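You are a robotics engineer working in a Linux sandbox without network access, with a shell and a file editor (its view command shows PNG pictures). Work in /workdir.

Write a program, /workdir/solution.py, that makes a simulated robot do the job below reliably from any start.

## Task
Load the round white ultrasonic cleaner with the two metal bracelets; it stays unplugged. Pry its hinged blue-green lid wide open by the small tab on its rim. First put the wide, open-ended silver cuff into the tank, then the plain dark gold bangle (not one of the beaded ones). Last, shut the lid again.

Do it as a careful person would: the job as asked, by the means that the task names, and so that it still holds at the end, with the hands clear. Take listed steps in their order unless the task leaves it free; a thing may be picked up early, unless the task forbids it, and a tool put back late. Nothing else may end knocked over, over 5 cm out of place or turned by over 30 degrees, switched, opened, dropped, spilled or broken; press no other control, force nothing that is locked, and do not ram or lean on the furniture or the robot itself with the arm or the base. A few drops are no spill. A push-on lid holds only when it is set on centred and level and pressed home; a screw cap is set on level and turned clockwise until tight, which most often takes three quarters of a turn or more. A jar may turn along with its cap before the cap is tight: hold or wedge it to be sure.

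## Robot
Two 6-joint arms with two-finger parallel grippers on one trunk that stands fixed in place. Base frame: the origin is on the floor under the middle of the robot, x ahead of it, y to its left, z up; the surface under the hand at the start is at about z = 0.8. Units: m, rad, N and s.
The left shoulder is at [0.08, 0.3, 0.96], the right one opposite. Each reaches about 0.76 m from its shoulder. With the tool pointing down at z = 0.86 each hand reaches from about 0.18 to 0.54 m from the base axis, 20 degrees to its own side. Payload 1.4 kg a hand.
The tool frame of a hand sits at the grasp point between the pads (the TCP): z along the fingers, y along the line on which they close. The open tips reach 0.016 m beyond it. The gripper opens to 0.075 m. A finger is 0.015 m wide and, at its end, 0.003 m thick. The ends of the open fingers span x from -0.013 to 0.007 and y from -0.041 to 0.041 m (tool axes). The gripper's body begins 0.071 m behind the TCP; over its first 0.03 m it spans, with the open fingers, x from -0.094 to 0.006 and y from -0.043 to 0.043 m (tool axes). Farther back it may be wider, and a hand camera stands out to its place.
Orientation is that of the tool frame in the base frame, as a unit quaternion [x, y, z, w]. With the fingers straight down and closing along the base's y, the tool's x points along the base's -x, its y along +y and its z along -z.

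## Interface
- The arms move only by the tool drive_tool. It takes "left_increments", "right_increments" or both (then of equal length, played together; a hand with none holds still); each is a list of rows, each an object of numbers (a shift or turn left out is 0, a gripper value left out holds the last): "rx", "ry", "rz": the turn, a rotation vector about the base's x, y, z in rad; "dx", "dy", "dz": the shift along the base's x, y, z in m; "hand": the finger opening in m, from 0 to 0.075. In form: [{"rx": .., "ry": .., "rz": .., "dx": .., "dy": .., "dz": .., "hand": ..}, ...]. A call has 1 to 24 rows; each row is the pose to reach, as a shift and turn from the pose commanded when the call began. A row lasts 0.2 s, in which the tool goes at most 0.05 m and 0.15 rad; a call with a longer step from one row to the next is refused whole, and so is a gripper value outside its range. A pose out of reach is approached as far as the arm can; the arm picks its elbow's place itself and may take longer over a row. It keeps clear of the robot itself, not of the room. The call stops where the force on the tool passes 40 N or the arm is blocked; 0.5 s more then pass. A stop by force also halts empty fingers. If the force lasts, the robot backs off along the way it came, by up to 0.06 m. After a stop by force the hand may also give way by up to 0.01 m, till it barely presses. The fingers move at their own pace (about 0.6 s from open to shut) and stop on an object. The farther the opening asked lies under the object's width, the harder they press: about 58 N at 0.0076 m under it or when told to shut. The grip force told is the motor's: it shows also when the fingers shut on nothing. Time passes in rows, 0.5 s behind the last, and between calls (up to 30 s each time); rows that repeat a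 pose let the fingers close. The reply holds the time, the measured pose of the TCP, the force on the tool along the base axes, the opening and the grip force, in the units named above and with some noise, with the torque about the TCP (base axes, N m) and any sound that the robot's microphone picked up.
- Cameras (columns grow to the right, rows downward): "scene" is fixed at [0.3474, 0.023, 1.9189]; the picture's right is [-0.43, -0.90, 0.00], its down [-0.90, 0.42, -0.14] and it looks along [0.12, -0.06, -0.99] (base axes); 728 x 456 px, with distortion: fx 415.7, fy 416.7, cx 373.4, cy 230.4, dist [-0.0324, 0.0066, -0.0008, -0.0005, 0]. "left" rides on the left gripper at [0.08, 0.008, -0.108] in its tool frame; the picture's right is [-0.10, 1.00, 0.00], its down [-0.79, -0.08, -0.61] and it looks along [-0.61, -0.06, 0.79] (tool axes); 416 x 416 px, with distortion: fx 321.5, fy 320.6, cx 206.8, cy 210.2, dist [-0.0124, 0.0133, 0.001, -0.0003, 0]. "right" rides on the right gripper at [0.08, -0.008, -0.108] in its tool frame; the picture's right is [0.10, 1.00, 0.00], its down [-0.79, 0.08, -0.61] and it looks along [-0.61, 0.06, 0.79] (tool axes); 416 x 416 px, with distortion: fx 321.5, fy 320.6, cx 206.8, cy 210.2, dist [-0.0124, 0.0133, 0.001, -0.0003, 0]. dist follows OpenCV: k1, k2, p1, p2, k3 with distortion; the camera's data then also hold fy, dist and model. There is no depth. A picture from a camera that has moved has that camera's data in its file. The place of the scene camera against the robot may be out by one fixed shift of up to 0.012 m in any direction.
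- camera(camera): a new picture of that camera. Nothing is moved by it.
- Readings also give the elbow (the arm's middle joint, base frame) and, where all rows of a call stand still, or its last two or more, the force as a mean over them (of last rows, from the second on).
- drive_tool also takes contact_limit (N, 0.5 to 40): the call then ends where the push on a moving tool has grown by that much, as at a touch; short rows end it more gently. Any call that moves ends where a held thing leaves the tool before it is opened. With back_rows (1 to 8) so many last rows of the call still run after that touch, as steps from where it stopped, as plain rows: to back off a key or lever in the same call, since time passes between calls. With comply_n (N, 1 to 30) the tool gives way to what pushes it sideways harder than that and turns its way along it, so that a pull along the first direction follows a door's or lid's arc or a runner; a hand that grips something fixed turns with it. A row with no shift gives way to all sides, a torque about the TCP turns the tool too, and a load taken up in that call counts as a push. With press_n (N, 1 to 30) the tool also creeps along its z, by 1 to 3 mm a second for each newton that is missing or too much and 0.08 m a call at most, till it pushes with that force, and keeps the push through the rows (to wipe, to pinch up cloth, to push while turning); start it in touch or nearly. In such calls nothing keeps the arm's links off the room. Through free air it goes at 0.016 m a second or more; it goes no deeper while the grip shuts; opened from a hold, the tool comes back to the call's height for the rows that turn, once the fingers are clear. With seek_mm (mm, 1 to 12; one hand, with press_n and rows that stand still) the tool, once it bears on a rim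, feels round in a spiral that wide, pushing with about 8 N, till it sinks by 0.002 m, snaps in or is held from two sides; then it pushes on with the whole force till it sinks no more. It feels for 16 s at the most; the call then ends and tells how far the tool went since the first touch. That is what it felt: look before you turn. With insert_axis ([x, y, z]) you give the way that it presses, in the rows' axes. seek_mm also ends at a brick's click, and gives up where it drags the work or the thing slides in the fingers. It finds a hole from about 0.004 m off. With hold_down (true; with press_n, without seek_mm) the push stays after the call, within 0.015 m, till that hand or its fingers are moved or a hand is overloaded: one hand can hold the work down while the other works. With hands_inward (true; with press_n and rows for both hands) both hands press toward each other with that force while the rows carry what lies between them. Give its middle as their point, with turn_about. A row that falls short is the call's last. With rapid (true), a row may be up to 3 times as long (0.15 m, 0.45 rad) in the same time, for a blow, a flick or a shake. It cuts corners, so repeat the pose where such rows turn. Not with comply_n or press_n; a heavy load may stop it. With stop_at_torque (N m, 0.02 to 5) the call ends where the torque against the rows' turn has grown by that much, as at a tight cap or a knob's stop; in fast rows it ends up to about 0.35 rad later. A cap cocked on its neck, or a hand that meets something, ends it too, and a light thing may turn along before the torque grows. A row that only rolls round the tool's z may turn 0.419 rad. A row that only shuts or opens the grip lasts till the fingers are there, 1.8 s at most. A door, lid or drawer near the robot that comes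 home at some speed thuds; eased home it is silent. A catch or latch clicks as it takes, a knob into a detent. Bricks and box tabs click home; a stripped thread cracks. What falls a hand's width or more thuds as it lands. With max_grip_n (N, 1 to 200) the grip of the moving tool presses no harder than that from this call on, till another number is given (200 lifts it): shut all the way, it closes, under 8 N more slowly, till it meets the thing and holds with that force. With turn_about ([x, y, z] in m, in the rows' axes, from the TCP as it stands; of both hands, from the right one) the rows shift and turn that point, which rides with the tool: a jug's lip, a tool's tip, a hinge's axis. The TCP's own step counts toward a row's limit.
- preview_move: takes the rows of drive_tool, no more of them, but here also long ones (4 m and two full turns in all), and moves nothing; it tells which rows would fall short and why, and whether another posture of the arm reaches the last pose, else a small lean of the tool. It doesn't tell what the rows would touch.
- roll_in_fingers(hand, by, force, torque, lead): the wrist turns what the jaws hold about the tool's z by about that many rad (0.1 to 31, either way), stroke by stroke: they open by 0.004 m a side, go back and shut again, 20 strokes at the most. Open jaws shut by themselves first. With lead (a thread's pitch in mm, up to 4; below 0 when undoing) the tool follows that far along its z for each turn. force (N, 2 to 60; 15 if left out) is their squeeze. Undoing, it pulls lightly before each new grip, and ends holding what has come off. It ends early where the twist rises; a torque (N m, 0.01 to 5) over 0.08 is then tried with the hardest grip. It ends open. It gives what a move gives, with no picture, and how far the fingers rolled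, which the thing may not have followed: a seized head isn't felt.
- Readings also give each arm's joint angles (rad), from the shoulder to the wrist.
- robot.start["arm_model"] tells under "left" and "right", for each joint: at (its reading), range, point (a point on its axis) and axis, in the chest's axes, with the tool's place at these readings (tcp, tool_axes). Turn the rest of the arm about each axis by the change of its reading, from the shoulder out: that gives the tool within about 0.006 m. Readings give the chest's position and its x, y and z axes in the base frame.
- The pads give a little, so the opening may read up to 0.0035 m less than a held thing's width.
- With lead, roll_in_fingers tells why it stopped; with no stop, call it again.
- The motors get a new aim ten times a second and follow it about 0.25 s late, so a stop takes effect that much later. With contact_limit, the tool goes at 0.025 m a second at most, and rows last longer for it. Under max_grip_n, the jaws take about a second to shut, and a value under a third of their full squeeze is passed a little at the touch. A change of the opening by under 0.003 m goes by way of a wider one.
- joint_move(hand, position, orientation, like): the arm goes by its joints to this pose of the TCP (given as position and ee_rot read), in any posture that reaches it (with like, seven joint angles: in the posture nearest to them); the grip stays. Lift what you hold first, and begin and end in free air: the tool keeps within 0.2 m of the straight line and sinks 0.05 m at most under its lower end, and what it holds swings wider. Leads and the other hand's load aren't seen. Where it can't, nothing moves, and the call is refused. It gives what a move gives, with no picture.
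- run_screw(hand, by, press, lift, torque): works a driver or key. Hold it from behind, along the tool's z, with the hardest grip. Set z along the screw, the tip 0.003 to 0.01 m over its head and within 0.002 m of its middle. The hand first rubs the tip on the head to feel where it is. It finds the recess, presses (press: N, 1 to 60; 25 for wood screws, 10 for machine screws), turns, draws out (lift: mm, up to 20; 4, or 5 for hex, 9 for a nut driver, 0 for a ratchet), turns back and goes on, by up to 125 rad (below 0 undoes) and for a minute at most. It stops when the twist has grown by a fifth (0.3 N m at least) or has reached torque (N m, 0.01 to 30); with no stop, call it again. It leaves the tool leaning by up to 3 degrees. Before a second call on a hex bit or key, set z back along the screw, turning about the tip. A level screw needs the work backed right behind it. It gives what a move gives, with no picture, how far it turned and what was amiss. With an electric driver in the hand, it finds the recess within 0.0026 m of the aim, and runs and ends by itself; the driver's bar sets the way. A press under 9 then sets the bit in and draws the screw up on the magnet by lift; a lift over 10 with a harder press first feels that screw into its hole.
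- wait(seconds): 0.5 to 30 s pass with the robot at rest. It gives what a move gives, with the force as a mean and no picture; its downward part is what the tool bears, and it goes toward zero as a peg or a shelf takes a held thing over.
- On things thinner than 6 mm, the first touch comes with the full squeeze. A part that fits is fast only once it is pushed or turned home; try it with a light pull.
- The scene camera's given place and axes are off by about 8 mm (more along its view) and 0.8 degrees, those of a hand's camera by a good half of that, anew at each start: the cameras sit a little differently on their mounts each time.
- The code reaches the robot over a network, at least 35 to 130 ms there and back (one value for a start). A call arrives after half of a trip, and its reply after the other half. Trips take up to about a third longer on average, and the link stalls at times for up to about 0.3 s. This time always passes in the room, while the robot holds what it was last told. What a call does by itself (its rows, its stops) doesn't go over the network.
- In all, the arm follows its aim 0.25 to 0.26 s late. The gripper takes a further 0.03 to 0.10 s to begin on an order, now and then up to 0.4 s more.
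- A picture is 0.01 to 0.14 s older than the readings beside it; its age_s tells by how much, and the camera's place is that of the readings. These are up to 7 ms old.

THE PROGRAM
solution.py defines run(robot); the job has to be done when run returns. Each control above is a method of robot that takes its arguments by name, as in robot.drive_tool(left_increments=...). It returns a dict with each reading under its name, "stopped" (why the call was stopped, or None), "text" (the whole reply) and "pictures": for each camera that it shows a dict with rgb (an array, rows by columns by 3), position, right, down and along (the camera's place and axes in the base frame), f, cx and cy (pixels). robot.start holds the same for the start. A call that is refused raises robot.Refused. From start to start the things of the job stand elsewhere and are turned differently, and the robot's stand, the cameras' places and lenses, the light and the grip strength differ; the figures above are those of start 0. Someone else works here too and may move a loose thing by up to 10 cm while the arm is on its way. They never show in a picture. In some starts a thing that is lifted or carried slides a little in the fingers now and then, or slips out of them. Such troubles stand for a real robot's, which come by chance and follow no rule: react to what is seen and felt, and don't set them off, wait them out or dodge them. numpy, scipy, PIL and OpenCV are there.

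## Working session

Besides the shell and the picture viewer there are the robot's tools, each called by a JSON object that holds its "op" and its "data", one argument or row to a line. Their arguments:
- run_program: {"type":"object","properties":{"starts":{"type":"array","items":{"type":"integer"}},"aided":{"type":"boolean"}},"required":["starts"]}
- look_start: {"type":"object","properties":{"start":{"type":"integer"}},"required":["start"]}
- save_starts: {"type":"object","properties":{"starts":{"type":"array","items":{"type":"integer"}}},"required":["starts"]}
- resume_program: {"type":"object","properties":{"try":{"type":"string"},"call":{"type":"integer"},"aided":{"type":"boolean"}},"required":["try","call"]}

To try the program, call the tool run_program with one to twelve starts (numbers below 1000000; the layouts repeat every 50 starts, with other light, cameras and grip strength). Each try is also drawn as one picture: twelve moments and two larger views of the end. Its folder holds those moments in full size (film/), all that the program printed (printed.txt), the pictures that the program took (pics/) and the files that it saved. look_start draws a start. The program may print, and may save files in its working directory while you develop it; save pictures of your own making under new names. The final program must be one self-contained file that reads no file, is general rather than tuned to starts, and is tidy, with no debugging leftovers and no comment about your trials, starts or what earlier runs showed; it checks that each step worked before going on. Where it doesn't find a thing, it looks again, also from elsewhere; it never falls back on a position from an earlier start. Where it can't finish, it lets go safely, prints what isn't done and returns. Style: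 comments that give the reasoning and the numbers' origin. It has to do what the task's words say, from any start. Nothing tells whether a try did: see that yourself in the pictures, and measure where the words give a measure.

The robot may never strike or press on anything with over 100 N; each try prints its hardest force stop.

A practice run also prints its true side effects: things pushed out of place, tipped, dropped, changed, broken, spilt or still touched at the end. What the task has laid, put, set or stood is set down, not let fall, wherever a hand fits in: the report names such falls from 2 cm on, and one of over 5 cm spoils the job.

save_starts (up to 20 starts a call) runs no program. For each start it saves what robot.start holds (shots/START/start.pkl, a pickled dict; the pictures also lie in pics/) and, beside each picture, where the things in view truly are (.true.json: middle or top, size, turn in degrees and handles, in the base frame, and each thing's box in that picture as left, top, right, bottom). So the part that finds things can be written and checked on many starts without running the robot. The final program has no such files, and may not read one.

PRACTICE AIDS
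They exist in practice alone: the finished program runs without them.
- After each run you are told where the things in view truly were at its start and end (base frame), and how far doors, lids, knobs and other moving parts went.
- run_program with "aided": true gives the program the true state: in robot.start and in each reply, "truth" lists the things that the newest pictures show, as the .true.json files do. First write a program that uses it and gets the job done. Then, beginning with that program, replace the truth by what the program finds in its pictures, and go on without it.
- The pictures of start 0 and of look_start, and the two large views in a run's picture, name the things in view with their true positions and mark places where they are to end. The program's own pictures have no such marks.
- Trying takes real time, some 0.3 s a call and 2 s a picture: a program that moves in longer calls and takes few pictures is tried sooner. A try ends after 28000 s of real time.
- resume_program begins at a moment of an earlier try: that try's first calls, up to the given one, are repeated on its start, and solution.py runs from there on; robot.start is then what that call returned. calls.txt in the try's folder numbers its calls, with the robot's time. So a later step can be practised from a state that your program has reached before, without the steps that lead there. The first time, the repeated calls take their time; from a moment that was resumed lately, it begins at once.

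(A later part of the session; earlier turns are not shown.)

{"op": "run_program", "data": {
  "starts": [6],
  "aided": true
}}

```text
start 6: the program ran to its end; ended at 86 s after 46 calls; force stops 0; side effects: none; picture: runs/009_start6/film.png
truly, at the start (base frame, m): cleaner lid middle [0.609, 0.0, 0.916], turned to -0.0 degrees (shut 0.0, open 100.0); silver cuff middle [0.495, -0.266, 0.812], turned 14.0 degrees; gold bangle middle [0.633, 0.187, 0.806], turned -175.0 degrees; cleaner start key middle [0.509, 0.0, 0.854], slid to -0.0 (shut 0.0, open 0.002); flower brooch middle [0.722, 0.195, 0.81], turned -90.0 degrees; ultrasonic cleaner middle [0.593, 0.0, 0.855], turned -90.0 degrees; repair tray middle [0.75, 0.2, 0.807], turned -90.0 degrees; flower glass bead middle [0.794, -0.296, 0.808], turned 18.0 degrees; foil glass bead middle [0.797, -0.282, 0.809], turned -98.0 degrees; flat oval glass bead middle [0.805, -0.325, 0.807], turned -38.0 degrees; heart bead middle [0.806, -0.269, 0.806], turned -82.0 degrees; bronze coin bead middle [0.814, -0.285, 0.806], turned -115.0 degrees; small heart bead middle [0.817, -0.299, 0.809], turned -20.0 degrees; faceted crystal bead middle [0.821, -0.329, 0.809], turned -100.0 degrees
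truly, at the end (base frame, m): cleaner lid middle [0.609, 0.0, 0.916], turned to -0.0 degrees (shut 0.0, open 100.0); silver cuff middle [0.495, -0.266, 0.812], turned 14.0 degrees; gold bangle middle [0.633, 0.187, 0.806], turned -175.0 degrees
truly, parts that move: cleaner lid turns from 0 (shut) to 100 (open) degrees: -0 at the start, -0 to 92.6 on the way, -0 at the end; cleaner start key slides from 0 (shut) to 2 (open) mm: -0 at the start, -0 to -0 on the way, -0 at the end
92
!! 37 ['heard: thud']
0
```

```bash
cd /workdir/dev && cat p1_see.py
```

```text
"""Load the ultrasonic cleaner: pry the lid open, put in cuff and bangle, shut the lid.

The fixed camera tells where things are to about 2 cm, and the arms' readings are off by up
to 1.5 cm, while the lid's tab stands out by only 2 cm. So each contact is aimed with the
hand's own camera, from close by and in the posture of the contact: the known outline of the
thing is fitted to the picture's edges, which gives its place against the fingertips.

Lengths are in m and angles in degrees, unless said otherwise.
"""
from collections import namedtuple

import cv2
import numpy as np
from scipy.ndimage import maximum_filter
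from scipy.spatial.transform import Rotation

# ------------------------------------------------------------------------------ the things
# Sizes were measured by fitting the outlines below to pictures taken from many sides.
BENCH = 0.80

# The cleaner's frame: origin on the bench under the tank's middle, x toward the hinge.
BODY_R, TANK_R = 0.0765, 0.064
FLOOR_Z, BAND_Z, RIM_Z, LID_Z = 0.055, 0.0985, 0.110, 0.1115
HINGE = np.array([0.085, 0, 0.115])
TAB = ([-0.097, -0.020, 0.1115], [-0.0725, 0.020, 0.1185])      # boxes: low and high corner
KNUCKLE = ([0.075, -0.019, 0.1115], [0.090, 0.019, 0.119])
CONSOLE = ([-0.1215, -0.053, 0.0005], [-0.0735, 0.053, 0.052])  # carries the start key
KEY, KEY_R = np.array([-0.100, 0, 0.0555]), 0.0085
DISPLAY = [(-0.1215, y, z) for y, z in
           ((-0.025, 0.0235), (0.025, 0.0235), (0.025, 0.041), (-0.025, 0.041))]
TAB_END = HINGE[0] - TAB[0][0]                                  # from the hinge

# A bracelet lying flat: radius in the middle of its wall, height, and half the angle of its
# gap (rad). Its frame has the origin under its middle and x through the gap.
Bracelet = namedtuple("Bracelet", "name radius height gap")
CUFF = Bracelet("silver cuff", 0.0267, 0.024, 0.53)
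BANGLE = Bracelet("gold bangle", 0.0307, 0.0135, 0.0)

TIP = np.array([0, 0, 0.016])  # the fingertips in the tool frame
UP = np.array([0.0, 0, 1])

Fit = namedtuple("Fit", "score rot pos")


class Trouble(Exception):
    """A step cannot be finished."""


# -------------------------------------------------------------------------------- geometry
def unit(v):
    return np.asarray(v, float) / np.linalg.norm(v)


def turn(vector):
    """Rotation matrix of a rotation vector (rad)."""
    return cv2.Rodrigues(np.asarray(vector, float))[0]


def turn_vector(rot):
    return Rotation.from_matrix(rot).as_rotvec()


def yawed(angle):
    return turn(UP * np.radians(angle))


def bearing(v):
    return np.degrees(np.arctan2(v[1], v[0]))


def level(angle):
    """The level unit vector of that bearing."""
    return yawed(angle)[:, 0]


def wrapped(angle):
    return (angle + 180) % 360 - 180


def lid_frame(angle):
    """Turn and shift that take the shut lid to this opening, in the cleaner's frame."""
    rot = turn([0, np.radians(angle), 0])
    return rot, HINGE - rot @ HINGE


# -------------------------------------------------------------------------------- outlines
# An outline is a function of the eye's place in the thing's frame. It gives the edges seen
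# from there as rows of a point and the edge's direction at that point.
NO_EDGES = np.zeros((0, 6))


def line(a, b, step):
    a, b = np.asarray(a, float), np.asarray(b, float)
    n = max(1, round(np.linalg.norm(b - a) / step))
    return np.c_[a + np.outer((np.arange(n) + 0.5) / n, b - a), np.tile(unit(b - a), (n, 1))]


def circle(radius, z, n, gap=0.0):
    a = gap + (np.arange(n) + 0.5) / n * 2 * (np.pi - gap)
    c, s = np.cos(a), np.sin(a)
    return np.c_[radius * c, radius * s, np.full(n, z), -s, c, np.zeros(n)]


def moved(edges, rot, pos):
    return np.c_[edges[:, :3] @ rot.T + pos, edges[:, 3:] @ rot.T]


def box_contour(box, eye, step, rounding=0.002):
    """The contour of a rounded box: the edges between a seen and an unseen face."""
    core = np.array(box) + [[rounding], [-rounding]]
    seen = np.array([eye < core[0], eye > core[1]])
    edges = [NO_EDGES]
    for i, j in ((0, 1), (1, 2), (2, 0)):
        for u, v in ((0, 0), (0, 1), (1, 0), (1, 1)):
            if seen[u, i] != seen[v, j]:
                ends = core.copy()
                ends[:, i], ends[:, j] = core[u, i], core[v, j]
                out = unit(np.cross(ends[1] - ends[0], eye - ends[0]))
                out *= np.sign(out @ (ends[0] - core.mean(0)))
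                edges.append(line(*(ends + rounding * out), step))
    return np.vstack(edges)


def flanks(radius, low, high, eye, step, gap=0.0):
    """The two upright contour lines of a cylinder."""
    edges, distance = [NO_EDGES], np.hypot(*eye[:2])
    for side in (-1, 1) if distance > radius else ():
        a = np.arctan2(eye[1], eye[0]) + side * np.arccos(radius / distance)
        if np.cos(a) <= np.cos(gap):
            foot = radius * level(np.degrees(a))
            edges.append(line(foot + low * UP, foot + high * UP, step))
    return np.vstack(edges)


def behind_box(edges, box, eye):
    core = np.array(box) + [[0.002], [-0.002]]  # shrunk, or it would hide its own contour
    cuts = (core[:, None] - edges[:, :3]) / (eye - edges[:, :3] + 1e-12)
    return np.maximum(cuts.min(0).max(1), 0) < cuts.max(0).min(1)


def behind_wall(edges, radius, height, eye, gap=0.0):
    """Which edges an upright round wall hides."""
    points = edges[:, :3]
    ray = eye - points
    a = (ray[:, :2] ** 2).sum(1) + 1e-12
    b = (points[:, :2] * ray[:, :2]).sum(1)
    root = b * b - a * ((points[:, :2] ** 2).sum(1) - radius ** 2)
    hidden = np.zeros(len(edges), bool)
    for side in (-1, 1):
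        along = (side * np.sqrt(np.abs(root)) - b) / a
        x, y, z = (points + along[:, None] * ray).T
        hidden |= (root > 0) & (along > 0) & (z > 0) & (z < height) & (abs(np.arctan2(y, x)) >= gap)
    return hidden


def bracelet_outline(kind):
    radius, height, gap = kind.radius, kind.height, kind.gap

    def outline(eye):
        rims = np.vstack([circle(radius, z, 48, gap) for z in (0, height)])
        # The wall is 1.4 mm thick at its rims and bulges between them. The near half shows
        # its outer face, the far half its inner one.
        near = rims[:, :2] @ eye[:2] > radius ** 2
        rims[:, :2] *= 1 + np.where(near, 0.0007, -0.0007)[:, None] / radius
        edges = [rims, flanks(radius + 0.0018, 0.002, height - 0.002, eye, 0.003, gap)]
        for end in (-gap, gap) if gap else ():
            foot = radius * level(np.degrees(end))
            edges.append(line(foot + 0.001 * UP, foot + (height - 0.001) * UP, 0.003))
        edges = np.vstack(edges)
        return edges[~behind_wall(edges, radius, height, eye, 1.04 * gap)]
    return outline


def lid_outline(angle):
    rot, pos = lid_frame(angle)
    disc = circle(BODY_R + 0.0005, LID_Z, 80)
    disc = disc[abs(disc[:, 1]) > 0.021]  # tab and knuckle cover the rest

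    def outline(eye):
        eye = rot.T @ (eye - pos)
        edges = np.vstack([disc, box_contour(TAB, eye, 0.003), box_contour(KNUCKLE, eye, 0.01)])
        return moved(edges[~behind_box(edges, TAB, eye)], rot, pos)
    return outline


def cleaner_outline(angle):
    """The cleaner with its lid at that angle; with None, the lid is left out."""
    def outline(eye):
        edges = [box_contour(CONSOLE, eye, 0.005, 0.005), flanks(BODY_R, 0.02, BAND_Z, eye, 0.008),
                 moved(circle(KEY_R, 0, 10), np.eye(3), KEY), circle(BODY_R, BAND_Z, 32)]
        if eye[0] < -0.16 and eye[2] < 0.4:  # from in front, not from high above
            edges += [line(DISPLAY[i - 1], DISPLAY[i], 0.007) for i in range(4)]
        if eye[2] > 0.15:  # the tank's mouth also shows through the shut lid
            edges.append(circle(TANK_R, RIM_Z, 32 if angle == 0 else 72))
        if angle != 0:
            edges.append(circle(BODY_R, RIM_Z, 40))
        if angle is not None:
            edges.append(lid_outline(angle)(eye))
        edges = np.vstack(edges)
        hidden = behind_wall(edges, BODY_R - 0.004, RIM_Z - 0.003, eye)
        return edges[~hidden & ~behind_box(edges, CONSOLE, eye)]
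    return outline


def fingers_outline(opening):
    """The ends of both fingers in the tool frame (mm; y counts from the pad's face)."""
    strokes = ([(5, 2.5, 14), (5, 3.6, 10), (5, 7.1, -10), (5, 15.1, -30)],
               [(4, 0.1, 15.7), (-2, 0, 15.5), (-5, -0.5, 14), (-13, -0.5, 1)],
               [(5, 0.4, 16), (5, 0.7, 16), (5, 1.0, 16), (5, 1.3, 16), (5, 1.6, 16)])
    edges = np.vstack([line(a, b, 2) for s in strokes for a, b in zip(s, s[1:])])
    edges[:, :3] = edges[:, :3] / 1000 + [0, opening / 2, 0]
    both = np.vstack([edges, edges * [1, -1, 1, 1, -1, 1]])
    return lambda eye: both


# -------------------------------------------------------------------------------- pictures
class View:
    """One picture, prepared for fitting outlines.

    A score is the mean agreement of an outline with the picture's edges: about 1 on sharp
    edges of the right direction, and about 0 on plain ground as well as in clutter.
    """

    def __init__(self, picture, eye=None, axes=None, zoom=1):
        self.eye = np.array(picture["position"], float) if eye is None else eye
        self.axes = np.array([picture[k] for k in ("right", "down", "along")]) if axes is None else axes
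        lens = np.array([[picture["f"], 0, picture["cx"]],
                         [0, picture.get("fy", picture["f"]), picture["cy"]], [0, 0, 1]])
        self.lens = np.array([[zoom, 0, (zoom - 1) / 2], [0, zoom, (zoom - 1) / 2], [0, 0, 1]]) @ lens
        rows, columns = picture["rgb"].shape[:2]
        maps = cv2.initUndistortRectifyMap(lens, np.array(picture.get("dist", [0] * 5), float), None,
                                           self.lens, (columns * zoom, rows * zoom), cv2.CV_32FC1)
        self.rgb = cv2.remap(picture["rgb"], *maps, cv2.INTER_CUBIC, borderMode=cv2.BORDER_REPLICATE)

        # Logarithms make the edges independent of exposure and colour cast; the 30 keeps the
        # grain of dark parts small.
        log = cv2.GaussianBlur(np.log(self.rgb.astype("f4") + 30), (0, 0), 1.0)
        red, green, blue = cv2.split(log)
        self.tones = np.dstack([log.mean(2), 2 * (green - red), 1.5 * (green - blue)])
        gx, gy = cv2.Sobel(self.tones, -1, 1, 0) / 8, cv2.Sobel(self.tones, -1, 0, 1) / 8
        # An edge is kept as its doubled direction, so that it doesn't matter which side is the
        # brighter. Slopes under 2 % a pixel fade out as grain, strong ones all count alike.
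        energy = cv2.GaussianBlur((gx * gx + gy * gy).sum(2), (0, 0), 2.0) + 0.02 ** 2
        edges = np.dstack([(gx * gx - gy * gy).sum(2), 2 * (gx * gy).sum(2)]) / energy[..., None]
        self.edges = edges / np.sqrt(np.maximum(np.linalg.norm(edges, axis=2, keepdims=True), 1))
        self.free = np.ones(self.rgb.shape[:2], np.uint8)
        self.blurred = {}

    def hide(self, points):
        """Leave out the part of the picture that the hull of these points covers."""
        hull = cv2.convexHull(self.project(points).astype(np.int32))
        cv2.fillConvexPoly(self.free, hull, 0)
        cv2.polylines(self.free, [hull], True, 0, 8)
        self.edges *= self.free[..., None]
        self.blurred = {}

    def project(self, points):
        q = (points - self.eye) @ (self.lens @ self.axes).T
        return q[..., :2] / np.maximum(q[..., 2:], 1e-3)

    @staticmethod
    def sample(image, pixels):
        flat = np.clip(pixels, -9, 9999).astype("f4").reshape(-1, pixels.shape[-2], 2)
        return cv2.remap(image, flat, None, cv2.INTER_LINEAR).reshape(pixels.shape[:-1] + image.shape[2:])

    def trace(self, points, directions):
        """Where edges lie in the picture, and their normals there."""
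        pixels = self.project(points)
        d = self.project(points + 1e-4 * directions) - pixels
        return pixels, d[..., ::-1] * [1, -1] / (np.linalg.norm(d, axis=-1, keepdims=True) + 1e-12)

    def support(self, pixels, normals, blur=0):
        if blur not in self.blurred:
            self.blurred[blur] = cv2.GaussianBlur(self.edges, (0, 0), blur) if blur else self.edges
        found = self.sample(self.blurred[blur], pixels)
        nx, ny = normals[..., 0], normals[..., 1]
        return found[..., 0] * (nx * nx - ny * ny) + found[..., 1] * 2 * nx * ny

    def placed(self, outline, rot, pos):
        edges = moved(outline(rot.T @ (self.eye - pos)), rot, pos)
        return edges[:, :3], edges[:, 3:]

    def score(self, outline, rot, pos, blur=0):
        pixels, normals = self.trace(*self.placed(outline, rot, pos))
        # A small visible part matches too easily, so it can't earn the full score.
        count = max(self.sample(self.free, pixels).sum(), 0.5 * len(pixels))
        return self.support(pixels, normals, blur).sum() / count

    def refine(self, outline, rot, pos, spread, sway, reaches=(8, 6, 5, 4, 3, 3, 2, 2, 2), about=None):
        """Draw the outline onto the nearest edges, which are sought within fewer and fewer pixels.

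        Spread and sway tell how far it is likely to be shifted and turned from the pose `about`.
        """
        rot0, pos0 = about or (rot, pos)
        doubt = np.r_[spread * np.ones(3), np.radians(sway) * np.ones(3)]
        for reach in reaches:
            points, directions = self.placed(outline, rot, pos)
            pixels, normals = self.trace(points, directions)
            steps = np.arange(-2 * reach, 2 * reach + 0.1, 0.5)
            found = self.support(pixels[:, None] + steps[:, None] * normals[:, None], normals[:, None])
            found = found * np.exp(-0.5 * (steps / (1.5 * reach)) ** 2)
            miss = steps[found.argmax(1)]
            weight = np.clip(found.max(1), 0, 1) ** 2 / (1 + (miss / (0.6 * reach)) ** 2)
            slope = np.stack([((self.project(points + 1e-5 * a) - pixels) * normals).sum(1) / 1e-5
                              for a in np.eye(3)], 1)
            slope = np.c_[slope, np.cross(points - pos, slope)]
            hold = (1.5 * reach / doubt) ** 2
            strayed = np.r_[pos - pos0, turn_vector(rot @ rot0.T)]
            step = np.linalg.solve(slope.T @ (slope * weight[:, None]) + np.diag(hold),
                                   slope.T @ (weight * miss) - hold * strayed)
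            rot, pos = turn(step[3:]) @ rot, pos + step[:3]
        return Fit(self.score(outline, rot, pos), rot, pos)

    def fit(self, outline, rot, pos, spread, sway):
        """The best pose near a guess: scatter poses over blurred edges, then refine the best few."""
        dice = np.random.default_rng(0)
        points, directions = self.placed(outline, rot, pos)
        thin = 1 + len(points) // 130
        middle = points.mean(0)
        points, directions = points[::thin] - middle, directions[::thin]
        turns, places = np.eye(3)[None], middle[None]
        for copies, shift, swing in ((8000, 1.0, 1.0), (30, 0.2, 0.4)):
            noise = dice.normal(size=(2, copies * len(places), 3))
            swings = Rotation.from_rotvec(noise[0] * np.radians(sway) * swing).as_matrix()
            turns = swings @ turns.repeat(copies, 0)
            places = places.repeat(copies, 0) + noise[1] * spread * shift
            across = turns.transpose(0, 2, 1)
            pixels, normals = self.trace(points @ across + places[:, None], directions @ across)
            best = np.argsort(-self.support(pixels, normals, 4).mean(1))[:100]
            turns, places, pixels = turns[best], places[best], pixels[best]
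        picks = []
        for i in range(len(places)):
            if all(np.linalg.norm(pixels[i] - pixels[j], axis=1).mean() > 5 for j in picks):
                picks.append(i)
        return best_of(self.refine(outline, turns[i] @ rot, places[i] + turns[i] @ (pos - middle),
                                   spread, sway, about=(rot, pos)) for i in picks[:10])

    def scan(self, edges, step, count):
        """The places on the bench, within the arms' reach, where these round edges match best."""
        x, y = np.meshgrid(np.arange(0.26, 0.78, step), np.arange(-0.55, 0.55, step), indexing="ij")
        grid = np.dstack([x, y, np.full_like(x, BENCH)])
        blur = 0.4 * step * self.lens[0, 0] / (self.eye[2] - BENCH)  # bridges the grid's gaps
        scores = np.array([self.support(*self.trace(row[:, None] + edges[:, :3], edges[:, 3:]), blur).mean(1)
                           for row in grid])
        peaks = (scores == maximum_filter(scores, round(0.045 / step))) & (scores > 0.1)
        return grid[peaks][np.argsort(-scores[peaks])[:count]]

    def tone(self, points):
        """Brightness, green over red and green over blue (as logarithms) at these points."""
        return self.sample(self.tones, self.project(points))


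def best_of(fits):
    return max(fits, key=lambda fit: fit.score)


def best_yaw(view, outline, rot, pos, step, blur=0):
    """The turn of a thing about its own upright axis that suits the picture best."""
    return max((rot @ yawed(a) for a in np.arange(0, 360, step)),
               key=lambda r: view.score(outline, r, pos, blur))
```

```bash
cd /workdir/dev && cat p2_arm.py p3_job.py p9_dev.py build.sh
```

```text
# ------------------------------------------------------------------------------------ arms
# A hand's pose is six numbers: the place of its fingertips, the bearing toward which the
# fingers lean, their tilt (0 is straight down, 90 level) and their roll.
TILT = 4


def hand_pose(tip, heading, tilt, roll=0.0):
    return np.r_[tip, heading, tilt, roll]


def attitude(pose):
    heading, tilt, roll = pose[3:]
    return yawed(heading) @ turn([0, np.pi - np.radians(tilt), 0]) @ yawed(roll)


def backed(pose, back=0.0, up=0.0):
    return pose + np.r_[up * UP - back * level(pose[3]), 0, 0, 0]


def hand_hulls(opening):
    """Convex pieces of the fingers and their rail in the tool frame, as measured in side views."""
    end = [(5, 0, 16), (5, 2, 16), (-5, 0, 16), (-13, 0, 1), (5, 7, -10), (5, 0, -10)]
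    root = [(-13, 0, 1), (5, 7, -10), (5, 30, -62), (5, 0, -62), (-70, 0, -40), (-90, 0, -62)]
    rail = [(6, y, z) for y in (-70, 70) for z in (-58, -90)]
    return [(np.array(piece) / 1000 + [0, opening / 2, 0]) * [1, side, 1]
            for piece in (end, root) for side in (-1, 1)] + [np.array(rail) / 1000]


class Arm:
    JOINTS = [0, 1, 3, 4, 5, 6]  # the third of the seven readings is a dummy

    def __init__(self, robot, side):
        self.robot, self.side, self.sign = robot, side, 1 if side == "left" else -1
        model = robot.start["arm_model"][side]
        chest = np.array(robot.start["chest position"])
        self.home = np.array(model["at"])[self.JOINTS]
        self.limits = np.array(model["range"])[self.JOINTS] + [0.02, -0.02]
        self.points = np.array(model["point"])[self.JOINTS] + chest
        self.axes = np.array([unit(model["axis"][j]) for j in self.JOINTS])
        self.home_rot = Rotation.from_matrix(np.array(model["tool_axes"]).T).as_matrix()
        self.home_tip = np.array(model["tcp"]) + chest + self.home_rot @ TIP
        # Keep the elbow bent by 0.2 rad: a straight arm has no hold along its length.
        upper, fore = (unit(v) for v in np.diff(self.points[1:4], axis=0))
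        self.limits[2, 0] = self.home[2] - np.arccos(upper @ fore) + 0.2
        # Beside the shoulder, where the arm hides nothing of the bench from the fixed camera.
        self.parking = hand_pose([0.20, 0.50 * self.sign, 0.97], 55 * self.sign, 0)
        self.lost_load = False
        self.read(robot.start)
        self.adopt_reading()
        self.calibrate_camera(robot.start["pictures"][side])

    def read(self, reply):
        self.rot = Rotation.from_quat(reply[self.side + "_ee_rot"]).as_matrix()
        self.tcp = np.array(reply[self.side + "_position"])
        self.tip = self.tcp + self.rot @ TIP
        self.opening = reply[self.side + "_grip_width"]

    def adopt_reading(self):
        """At the start and after a stop, the commanded pose is the measured one."""
        along = self.rot[:, 2]
        heading = bearing(along) if along[2] > -0.99 else wrapped(bearing(self.rot[:, 1]) - 90)
        tilt = bearing([-along[2], along @ level(heading)])
        rest = attitude(hand_pose(self.tip, heading, tilt)).T @ self.rot
        self.aim = hand_pose(self.tip, heading, tilt, bearing(rest[:, 0]))

    # ---- reach
    def outward(self, point):
        """The bearing of a point from the shoulder."""
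        return bearing(point - self.points[0])

    def forward(self, angles):
        rot, pos, points, axes = np.eye(3), np.zeros(3), [], []
        for point, axis, change in zip(self.points, self.axes, angles - self.home):
            points.append(rot @ point + pos)
            axes.append(rot @ axis)
            joint = turn(axis * change)
            rot, pos = rot @ joint, pos + rot @ (point - joint @ point)
        return rot @ self.home_tip + pos, rot @ self.home_rot, np.array(points), np.array(axes)

    def reaches(self, pose):
        angles, goal = self.home, attitude(pose)
        for _ in range(25):
            tip, rot, points, axes = self.forward(angles)
            miss = np.r_[pose[:3] - tip, 0.2 * turn_vector(goal @ rot.T)]  # 0.2: the hand's length
            if np.linalg.norm(miss) < 5e-4:
                return True
            slope = np.c_[np.cross(axes, tip - points), 0.2 * axes]
            step = np.linalg.solve(slope @ slope.T + 1e-4 * np.eye(6), slope @ miss)
            angles = np.clip(angles + step / max(1, 2 * abs(step).max()), *self.limits.T)
        return False

    def leaned(self, pose, spare=0.0):
        """The pose, tilted as much more as it takes to reach `spare` beyond it; None if too far."""
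        beyond = np.r_[spare * level(self.outward(pose[:3])), 0, 0, 0]
        for more in np.arange(0, 50, 1.5):
            tilted = pose + more * np.eye(6)[TILT]
            if self.reaches(tilted + beyond):
                return tilted
        return None

    # ---- moves
    def rows_through(self, poses, pace):
        """Poses in steps that a row may take, leaning wherever the reach asks for it."""
        def divided(corners):
            steps = []
            for a, b in zip([self.aim] + corners, corners):
                swing = np.linalg.norm(turn_vector(attitude(b) @ attitude(a).T))
                n = int(max(np.linalg.norm((b - a)[:3]) / pace, swing / 0.13)) + 1
                steps += [a + (b - a) * i / n for i in range(1, n + 1)]
            return steps
        steps = divided(list(poses))
        return divided([p if q is None else q for p, q in zip(steps, map(self.leaned, steps))])

    def follow(self, poses, pace=0.04, opening=None):
        """Go through these poses by at most `pace` a row. The loss of a load is only noted."""
        steps = self.rows_through(poses, pace)
        while steps:
            rot0 = attitude(self.aim)
            rows = []
            for pose in steps[:24]:
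                rot = attitude(pose)
                change = np.r_[pose[:3] - self.aim[:3] - (rot - rot0) @ TIP, turn_vector(rot @ rot0.T)]
                rows.append(dict(zip(("dx", "dy", "dz", "rx", "ry", "rz"), change.tolist())))
                if opening is not None:
                    rows[-1]["hand"] = float(opening)
            reply = self.robot.drive_tool(**{self.side + "_increments": rows})
            self.read(reply)
            if reply["stopped"]:
                self.adopt_reading()
                raise Trouble(f"the {self.side} hand {reply['stopped']}")
            self.aim, steps = steps[:24][-1], steps[24:]

    def settle(self, pose, pace=0.015, within=0.002, tries=3):
        """Go to a pose, then aim past it by what the joints' friction has left over."""
        self.follow([pose], pace)
        for _ in range(tries):
            miss = pose[:3] - self.tip
            if np.linalg.norm(miss) < within:
                break
            # The cap keeps the push at a few newtons where the tips already bear on something.
            past = np.clip(self.aim[:3] + miss - pose[:3], -0.014, 0.014)
            self.follow([np.r_[pose[:3] + past, self.aim[3:]]], pace)

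    def travel(self, pose, opening=None):
        """Go to a pose by way of a height at which hand and load clear the cleaner's body."""
        lifted = [backed(p, up=max(0, BENCH + 0.16 - p[2])) for p in (self.aim, pose)]
        self.follow(lifted + [pose], opening=opening)

    def grip(self, opening):
        self.follow([self.aim], opening=opening)

    def park(self):
        if not np.allclose(self.aim[:3], self.parking[:3]):
            self.travel(self.parking)

    # ---- the hand's camera
    def calibrate_camera(self, picture):
        """The camera sits some millimetres off its stated place: the fingers in it tell how far."""
        view = View(picture)
        fingers = view.fit(fingers_outline(self.opening), self.rot, self.tcp, 0.004, 0.3)
        shift = self.tcp - fingers.pos if fingers.score > 0.7 else 0
        self.camera_place = self.rot.T @ (view.eye + shift - self.tcp)
        self.camera_axes = view.axes @ self.rot

    def look(self):
        picture = self.robot.camera(camera=self.side)["pictures"][self.side]
        view = View(picture, self.tcp + self.rot @ self.camera_place, self.camera_axes @ self.rot.T)
        for hull in hand_hulls(self.opening):
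            view.hide(hull @ self.rot.T + self.tcp)
        return view

    def righted(self, fit):
        """A standing thing that seems to lean shows how the hand leans against its readings.

        Turning the fit back about the fingertips gives the way that they truly have to go.
        """
        back = turn(np.cross(fit.rot[:, 2], UP))
        return Fit(fit.score, yawed(bearing(back @ fit.rot[:, 0])), self.tip + back @ (fit.pos - self.tip))


# --------------------------------------------------------------------------------- the job
def on_lid(cleaner, angle, radius, above):
    """The point that far from the hinge and that far over the lid's middle plane."""
    return cleaner.pos + cleaner.rot @ (HINGE + lid_frame(angle)[0] @ [-radius, 0, above])


class Job:
    def __init__(self, robot):
        self.robot = robot
        self.arms = [Arm(robot, "left"), Arm(robot, "right")]
        self.cleaner = None
        self.lid = 0

    def survey(self):
        for arm in self.arms:
            arm.park()
        view = View(self.robot.camera(camera="scene")["pictures"]["scene"], zoom=2)
        outline = cleaner_outline(self.lid)
        places = view.scan(np.vstack([circle(BODY_R, RIM_Z, 30), circle(TANK_R, RIM_Z, 30)]), 0.005, 3)
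        self.cleaner = best_of(view.refine(outline, best_yaw(view, outline, np.eye(3), p, 6, 2), p,
                                           [0.01, 0.01, 0.003], [0.3, 0.3, 5], (4, 3, 2, 2)) for p in places)
        self.lid = max(range(101), key=lambda a: view.score(lid_outline(a), *self.cleaner[1:]))
        return view

    def lid_arm(self):
        return min(self.arms, key=lambda arm: np.linalg.norm(self.cleaner.pos - arm.points[0]))

    def pry_lid(self):
        arm, cleaner = self.lid_arm(), self.cleaner
        heading = bearing(cleaner.rot[:, 0]) - 22 * arm.sign

        def under(angle, radius, above):
            return hand_pose(on_lid(cleaner, angle, radius, above), heading, 76 + 0.2 * angle, 90 * arm.sign)

        arm.travel(under(0, 0.25, 0.025), opening=0)
        cleaner = arm.righted(arm.look().fit(cleaner_outline(0), *cleaner[1:], 0.016, 3))
        arm.settle(under(0, 0.205, -0.014), tries=1)
        cleaner = arm.righted(arm.look().fit(cleaner_outline(0), *cleaner[1:], 0.008, 3))
        arm.settle(under(0, 0.166, -0.014))
        a0=0
        for a1 in (12,30,50,70,94):
            arm.follow([under(a,0.168,-0.006) for a in np.linspace(a0,a1,6)],0.02);a0=a1
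            if a1<90:
                arm.follow([under(a1-12,0.168,-0.006)],0.01);self.robot.wait(seconds=3)
        arm.look()
        arm.follow([under(94,0.168,-0.08)])
        self.lid=94

    def shut_lid(self):
        arm, cleaner, start = self.lid_arm(), self.cleaner, self.lid
        heading = bearing(cleaner.rot[:, 0]) - 18 * arm.sign

        def over(angle, radius, above):
            return arm.leaned(hand_pose(on_lid(cleaner, angle, radius, above), heading, 35 + 0.4 * angle), 0.005)

        arm.travel(over(start, 0.18, -0.08), opening=0)
        cleaner = arm.righted(arm.look().fit(lid_outline(start), *cleaner[1:], 0.016, 3))
        arm.follow([over(start, 0.215, -0.03), over(start, 0.21, 0.025)], 0.02)
        path=[]
        for a in np.linspace(start,0,21):
            slant=np.radians(max(0,over(a,0.175,0.02)[TILT]-90+a))
            path.append(over(a,TAB_END-0.022*np.cos(slant)-0.004*np.sin(slant),0.004+0.022*np.sin(slant)))
        arm.settle(path[0],tries=0);arm.look()
        for k in range(4):
            arm.follow(path[1+5*k:6+5*k],0.01);arm.look()
        arm.follow([backed(path[-1],up=-0.008)],0.003)
        arm.follow([backed(path[-1],0.02,0.06)])


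def run(robot):
    job = Job(robot)
    job.survey()
    job.pry_lid()
    job.survey();print(job.lid)
    job.shut_lid()
    job.survey();print(job.lid)


# ---- development logging (not part of the final program)
import pickle, time
_run = run
_LOG = []
def _wrap(cls, name, fmt):
    f = getattr(cls, name)
    def g(self, *a, **k):
        r = f(self, *a, **k); fmt(self, r, *a, **k); return r
    setattr(cls, name, g)
_TXT = []
def _say(*a): _TXT.append(' '.join(map(str, a)))
_N = [0]
def _draw(v, f, outline, rot, pos, *a, **k):
    im = cv2.resize(v.rgb, None, fx=2, fy=2, interpolation=cv2.INTER_CUBIC)
    for u in v.project(v.placed(outline, f.rot, f.pos)[0]):
        cv2.circle(im, tuple((np.clip(u * 2 + .5, -99, 9999) * 4).astype(int).tolist()), 7, (255, 0, 0), -1, cv2.LINE_AA, 2)
    _N[0] += 1; nm = outline.__qualname__.split('_')[0]
    cv2.putText(im, f'{f.score:.2f}', (10, 800), 0, 2, (255, 255, 0), 4)
    cv2.imwrite(f'fit{_N[0]:02d}_{nm}.jpg', im[..., ::-1])
    _say('   FIT', _N[0], nm, round(f.score, 2), ((f.pos - pos) * 1000).round(1), np.degrees(turn_vector(f.rot @ rot.T)).round(1))
_wrap(View, 'fit', _draw)
_T = {}
def _truth():
    l, c = _T.get('cleaner lid'), _T.get('ultrasonic cleaner')
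    return f" | lid {l['now']} cl {c['centre']} {c['yaw']} {c['tilt']} " + ' '.join(f"{n[0]}{_T[n]['centre']}{_T[n]['tilt']}" for n in ('silver cuff', 'gold bangle') if n in _T) if l and c else ''
_wrap(Arm, 'follow', lambda s, r, *a, **k: _say(s.side[0], 'aim', s.aim[:3].round(3), s.aim[3:].round(0), 'err', ((s.tip - s.aim[:3]) * 1000).round(0), 'w', s.opening, _truth()))
class _Robot:
    def __init__(s, r): s._r = r; s.start = r.start; s.Refused = r.Refused; s.n = 0
    def __getattr__(s, name):
        def call(**k):
            r = getattr(s._r, name)(**k); s.n += 1; _LOG.append((name, k, r))
            for t in r.get('truth', []): _T[t['name']] = t
            x = [l for l in r['text'].split('\n') if not l.startswith(('left', 'right', 'chest', 'time', 'truth', 'taken'))]
            if x: _say('   !!', s.n, x); print('!!', s.n, str(x)[:150])
            if name == 'wait': _say('   wait', _truth())
            if name == 'camera': _say('   cam', s.n, k['camera'], _truth())
            return r
        return call
def run(robot):
    np.set_printoptions(suppress=True, linewidth=200)
    _LOG.append(('start', {}, robot.start))
    for t in robot.start.get('truth', []): _T[t['name']] = t
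    try: _run(_Robot(robot))
    finally:
        pickle.dump(_LOG, open('log.pkl', 'wb')); open('trace.txt', 'w').write('\n'.join(_TXT) + '\n')
cd /workdir/dev; cat p1_see.py p2_arm.py p3_job.py > ../solution.py; [ "$1" = final ] || cat p9_dev.py >> ../solution.py; python3 -m py_compile ../solution.py
```

```bash
cd /workdir && ls runs; ls runs/009_start6; cat runs/009_start6/trace.txt | cut -c1-260
```

```text
003_start1
004_start1
005_start1
006_start1
007_start6
008_start0
008_start13
008_start17
008_start19
008_start2
008_start24
008_start28
008_start29
008_start3
008_start6
008_start7
008_start9
009_start6
calls.txt
film
film.png
fit01_fingers.jpg
fit02_fingers.jpg
fit03_cleaner.jpg
fit04_cleaner.jpg
fit05_lid.jpg
log.pkl
pics
printed.txt
solution.py
trace.txt
   FIT 1 fingers 1.35 [ 0.1  2.6 -3. ] [ 0. -0. -0.]
   FIT 2 fingers 1.37 [-2.  -2.5  0.6] [-0.1 -0.   0. ]
l aim [0.2  0.5  0.97] [55.  0.  0.] err [-1.  1.  0.] w 0.075  | lid -0.0 cl [0.593, 0.0, 0.855] -90.0 0 s[0.495, -0.266, 0.812]0 g[0.633, 0.187, 0.806]0
r aim [ 0.2  -0.5   0.97] [-55.   0.   0.] err [ 0.  1. -1.] w 0.075  | lid -0.0 cl [0.593, 0.0, 0.855] -90.0 0 s[0.495, -0.266, 0.812]0 g[0.633, 0.187, 0.806]0
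   cam 3 scene  | lid -0.0 cl [0.593, 0.0, 0.855] -90.0 0 s[0.495, -0.266, 0.812]0 g[0.633, 0.187, 0.806]0
l aim [0.455 0.003 0.941] [-22.  76.  90.] err [-1.  1.  3.] w 0.0  | lid -0.0 cl [0.593, 0.0, 0.855] -90.0 0 s[0.495, -0.266, 0.812]0 g[0.633, 0.187, 0.806]0
   cam 6 left  | lid -0.0 cl [0.593, 0.0, 0.855] -90.0 0 s[0.495, -0.266, 0.812]0 g[0.633, 0.187, 0.806]0
   FIT 3 cleaner 0.98 [-7.7 -1.5 -3.8] [1.2 0.2 0.8]
l aim [ 0.493 -0.003  0.899] [-22.  76.  90.] err [-2.  1.  1.] w 0.0  | lid -0.0 cl [0.593, 0.0, 0.855] -90.0 0 s[0.495, -0.266, 0.812]0 g[0.633, 0.187, 0.806]0
l aim [ 0.495 -0.004  0.898] [-22.  76.  90.] err [-2.  1.  0.] w 0.0  | lid -0.0 cl [0.593, 0.0, 0.855] -90.0 0 s[0.495, -0.266, 0.812]0 g[0.633, 0.187, 0.806]0
   cam 9 left  | lid -0.0 cl [0.593, 0.0, 0.855] -90.0 0 s[0.495, -0.266, 0.812]0 g[0.633, 0.187, 0.806]0
   FIT 4 cleaner 0.99 [-0.4  3.9 -2.5] [1.  1.  0.1]
l aim [ 0.533 -0.     0.898] [-22.  76.  90.] err [-2. -0.  4.] w 0.0  | lid 1.0 cl [0.593, 0.0, 0.855] -90.0 0 s[0.495, -0.266, 0.812]0 g[0.633, 0.187, 0.806]0
l aim [0.535 0.    0.894] [-22.  76.  90.] err [-2. -1.  2.] w 0.0  | lid -0.0 cl [0.593, 0.0, 0.855] -90.0 0 s[0.495, -0.266, 0.812]0 g[0.633, 0.187, 0.806]0
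l aim [ 0.534 -0.     0.941] [-22.  78.  90.] err [-1.  1. -9.] w 0.0  | lid 9.9 cl [0.593, 0.0, 0.855] -90.0 0 s[0.495, -0.266, 0.812]0 g[0.633, 0.187, 0.806]0
l aim [ 0.531 -0.     0.906] [-22.  76.  90.] err [-1. -0.  3.] w 0.0  | lid 3.2 cl [0.593, 0.0, 0.855] -90.0 0 s[0.495, -0.266, 0.812]0 g[0.633, 0.187, 0.806]0
   wait  | lid 3.2 cl [0.593, 0.0, 0.855] -90.0 0 s[0.495, -0.266, 0.812]0 g[0.633, 0.187, 0.806]0
l aim [0.551 0.    0.991] [-22.  82.  90.] err [ -3.   0. -14.] w 0.0  | lid 25.3 cl [0.593, 0.0, 0.855] -90.0 0 s[0.495, -0.266, 0.812]0 g[0.633, 0.187, 0.806]0
l aim [ 0.537 -0.     0.958] [-22.  80.  90.] err [ 2. -1.  5.] w 0.0  | lid 20.3 cl [0.593, 0.0, 0.855] -90.0 0 s[0.495, -0.266, 0.812]0 g[0.633, 0.187, 0.806]0
   wait  | lid 20.2 cl [0.593, 0.0, 0.855] -90.0 0 s[0.495, -0.266, 0.812]0 g[0.633, 0.187, 0.806]0
l aim [0.587 0.001 1.037] [-22.  86.  90.] err [-2. -0.  1.] w 0.0  | lid 49.5 cl [0.593, 0.0, 0.855] -90.0 0 s[0.495, -0.266, 0.812]0 g[0.633, 0.187, 0.806]0
l aim [0.563 0.    1.011] [-22.  84.  90.] err [ 2. -0. -6.] w 0.0  | lid 37.3 cl [0.593, 0.0, 0.855] -90.0 0 s[0.495, -0.266, 0.812]0 g[0.633, 0.187, 0.806]0
   wait  | lid 37.2 cl [0.593, 0.0, 0.855] -90.0 0 s[0.495, -0.266, 0.812]0 g[0.633, 0.187, 0.806]0
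l aim [0.636 0.002 1.068] [-22.  90.  90.] err [-3.  1.  4.] w 0.0  | lid 69.1 cl [0.593, 0.0, 0.855] -90.0 0 s[0.495, -0.266, 0.812]0 g[0.633, 0.187, 0.806]0
l aim [0.605 0.001 1.052] [-22.  88.  90.] err [ 2. -1. -6.] w 0.0  | lid 69.1 cl [0.593, 0.0, 0.855] -90.0 0 s[0.495, -0.266, 0.812]0 g[0.633, 0.187, 0.806]0
   wait  | lid 69.1 cl [0.593, 0.0, 0.855] -90.0 0 s[0.495, -0.266, 0.812]0 g[0.633, 0.187, 0.806]0
l aim [0.705 0.003 1.08 ] [-22.  95.  90.] err [-3. -1.  7.] w 0.0  | lid 92.6 cl [0.593, 0.0, 0.855] -90.0 0 s[0.495, -0.266, 0.812]0 g[0.633, 0.187, 0.806]0
   cam 25 left  | lid 92.6 cl [0.593, 0.0, 0.855] -90.0 0 s[0.495, -0.266, 0.812]0 g[0.633, 0.187, 0.806]0
l aim [0.631 0.002 1.085] [-22.  95.  90.] err [ 4. -4. -7.] w 0.0  | lid 92.6 cl [0.593, 0.0, 0.855] -90.0 0 s[0.495, -0.266, 0.812]0 g[0.633, 0.187, 0.806]0
l aim [0.2  0.5  0.97] [55.  0.  0.] err [ 0. -1. -0.] w 0.0  | lid 92.6 cl [0.593, 0.0, 0.855] -90.0 0 s[0.495, -0.266, 0.812]0 g[0.633, 0.187, 0.806]0
   cam 29 scene  | lid 92.6 cl [0.593, 0.0, 0.855] -90.0 0 s[0.495, -0.266, 0.812]0 g[0.633, 0.187, 0.806]0
l aim [0.63  0.003 1.096] [-18.  72.   0.] err [-3.  4.  0.] w 0.0  | lid 92.6 cl [0.593, 0.0, 0.855] -90.0 0 s[0.495, -0.266, 0.812]0 g[0.633, 0.187, 0.806]0
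   cam 31 left  | lid 92.6 cl [0.593, 0.0, 0.855] -90.0 0 s[0.495, -0.266, 0.812]0 g[0.633, 0.187, 0.806]0
   FIT 5 lid 1.27 [-4.   0.5 -2. ] [ 0.8  0.5 -0.6]
l aim [ 0.735 -0.001  1.12 ] [-18.  90.   0.] err [-1.  1.  5.] w 0.0  | lid 92.6 cl [0.593, 0.0, 0.855] -90.0 0 s[0.495, -0.266, 0.812]0 g[0.633, 0.187, 0.806]0
l aim [ 0.735 -0.001  1.086] [-18.  85.   0.] err [-1.  0. 16.] w 0.0  | lid 92.6 cl [0.593, 0.0, 0.855] -90.0 0 s[0.495, -0.266, 0.812]0 g[0.633, 0.187, 0.806]0
   cam 34 left  | lid 92.6 cl [0.593, 0.0, 0.855] -90.0 0 s[0.495, -0.266, 0.812]0 g[0.633, 0.187, 0.806]0
l aim [ 0.663 -0.     1.071] [-18.  67.   0.] err [ 7. -1. 15.] w 0.0  | lid 72.7 cl [0.593, 0.0, 0.855] -90.0 0 s[0.495, -0.266, 0.812]0 g[0.633, 0.187, 0.806]0
   cam 36 left  | lid 72.7 cl [0.593, 0.0, 0.855] -90.0 0 s[0.495, -0.266, 0.812]0 g[0.633, 0.187, 0.806]0
   !! 37 ['heard: thud']
l aim [0.597 0.    1.031] [-18.  53.   0.] err [ 1.  1. -7.] w 0.0  | lid -0.0 cl [0.593, 0.0, 0.855] -90.0 0 s[0.495, -0.266, 0.812]0 g[0.633, 0.187, 0.806]0
   cam 38 left  | lid -0.0 cl [0.593, 0.0, 0.855] -90.0 0 s[0.495, -0.266, 0.812]0 g[0.633, 0.187, 0.806]0
l aim [0.557 0.    0.977] [-18.  44.   0.] err [ 3.  2. -1.] w 0.0  | lid -0.0 cl [0.593, 0.0, 0.855] -90.0 0 s[0.495, -0.266, 0.812]0 g[0.633, 0.187, 0.806]0
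   cam 40 left  | lid -0.0 cl [0.593, 0.0, 0.855] -90.0 0 s[0.495, -0.266, 0.812]0 g[0.633, 0.187, 0.806]0
l aim [0.543 0.    0.915] [-18.  35.   0.] err [1. 1. 7.] w 0.0  | lid -0.0 cl [0.593, 0.0, 0.855] -90.0 0 s[0.495, -0.266, 0.812]0 g[0.633, 0.187, 0.806]0
   cam 42 left  | lid -0.0 cl [0.593, 0.0, 0.855] -90.0 0 s[0.495, -0.266, 0.812]0 g[0.633, 0.187, 0.806]0
l aim [0.543 0.    0.907] [-18.  35.   0.] err [ 2.  1. 15.] w 0.0  | lid -0.0 cl [0.593, 0.0, 0.855] -90.0 0 s[0.495, -0.266, 0.812]0 g[0.633, 0.187, 0.806]0
l aim [0.524 0.006 0.975] [-18.  35.   0.] err [  3.   1. -11.] w 0.0  | lid -0.0 cl [0.593, 0.0, 0.855] -90.0 0 s[0.495, -0.266, 0.812]0 g[0.633, 0.187, 0.806]0
l aim [0.2  0.5  0.97] [55.  0.  0.] err [ 1. -2. -1.] w 0.0  | lid -0.0 cl [0.593, 0.0, 0.855] -90.0 0 s[0.495, -0.266, 0.812]0 g[0.633, 0.187, 0.806]0
   cam 46 scene  | lid -0.0 cl [0.593, 0.0, 0.855] -90.0 0 s[0.495, -0.266, 0.812]0 g[0.633, 0.187, 0.806]0
```

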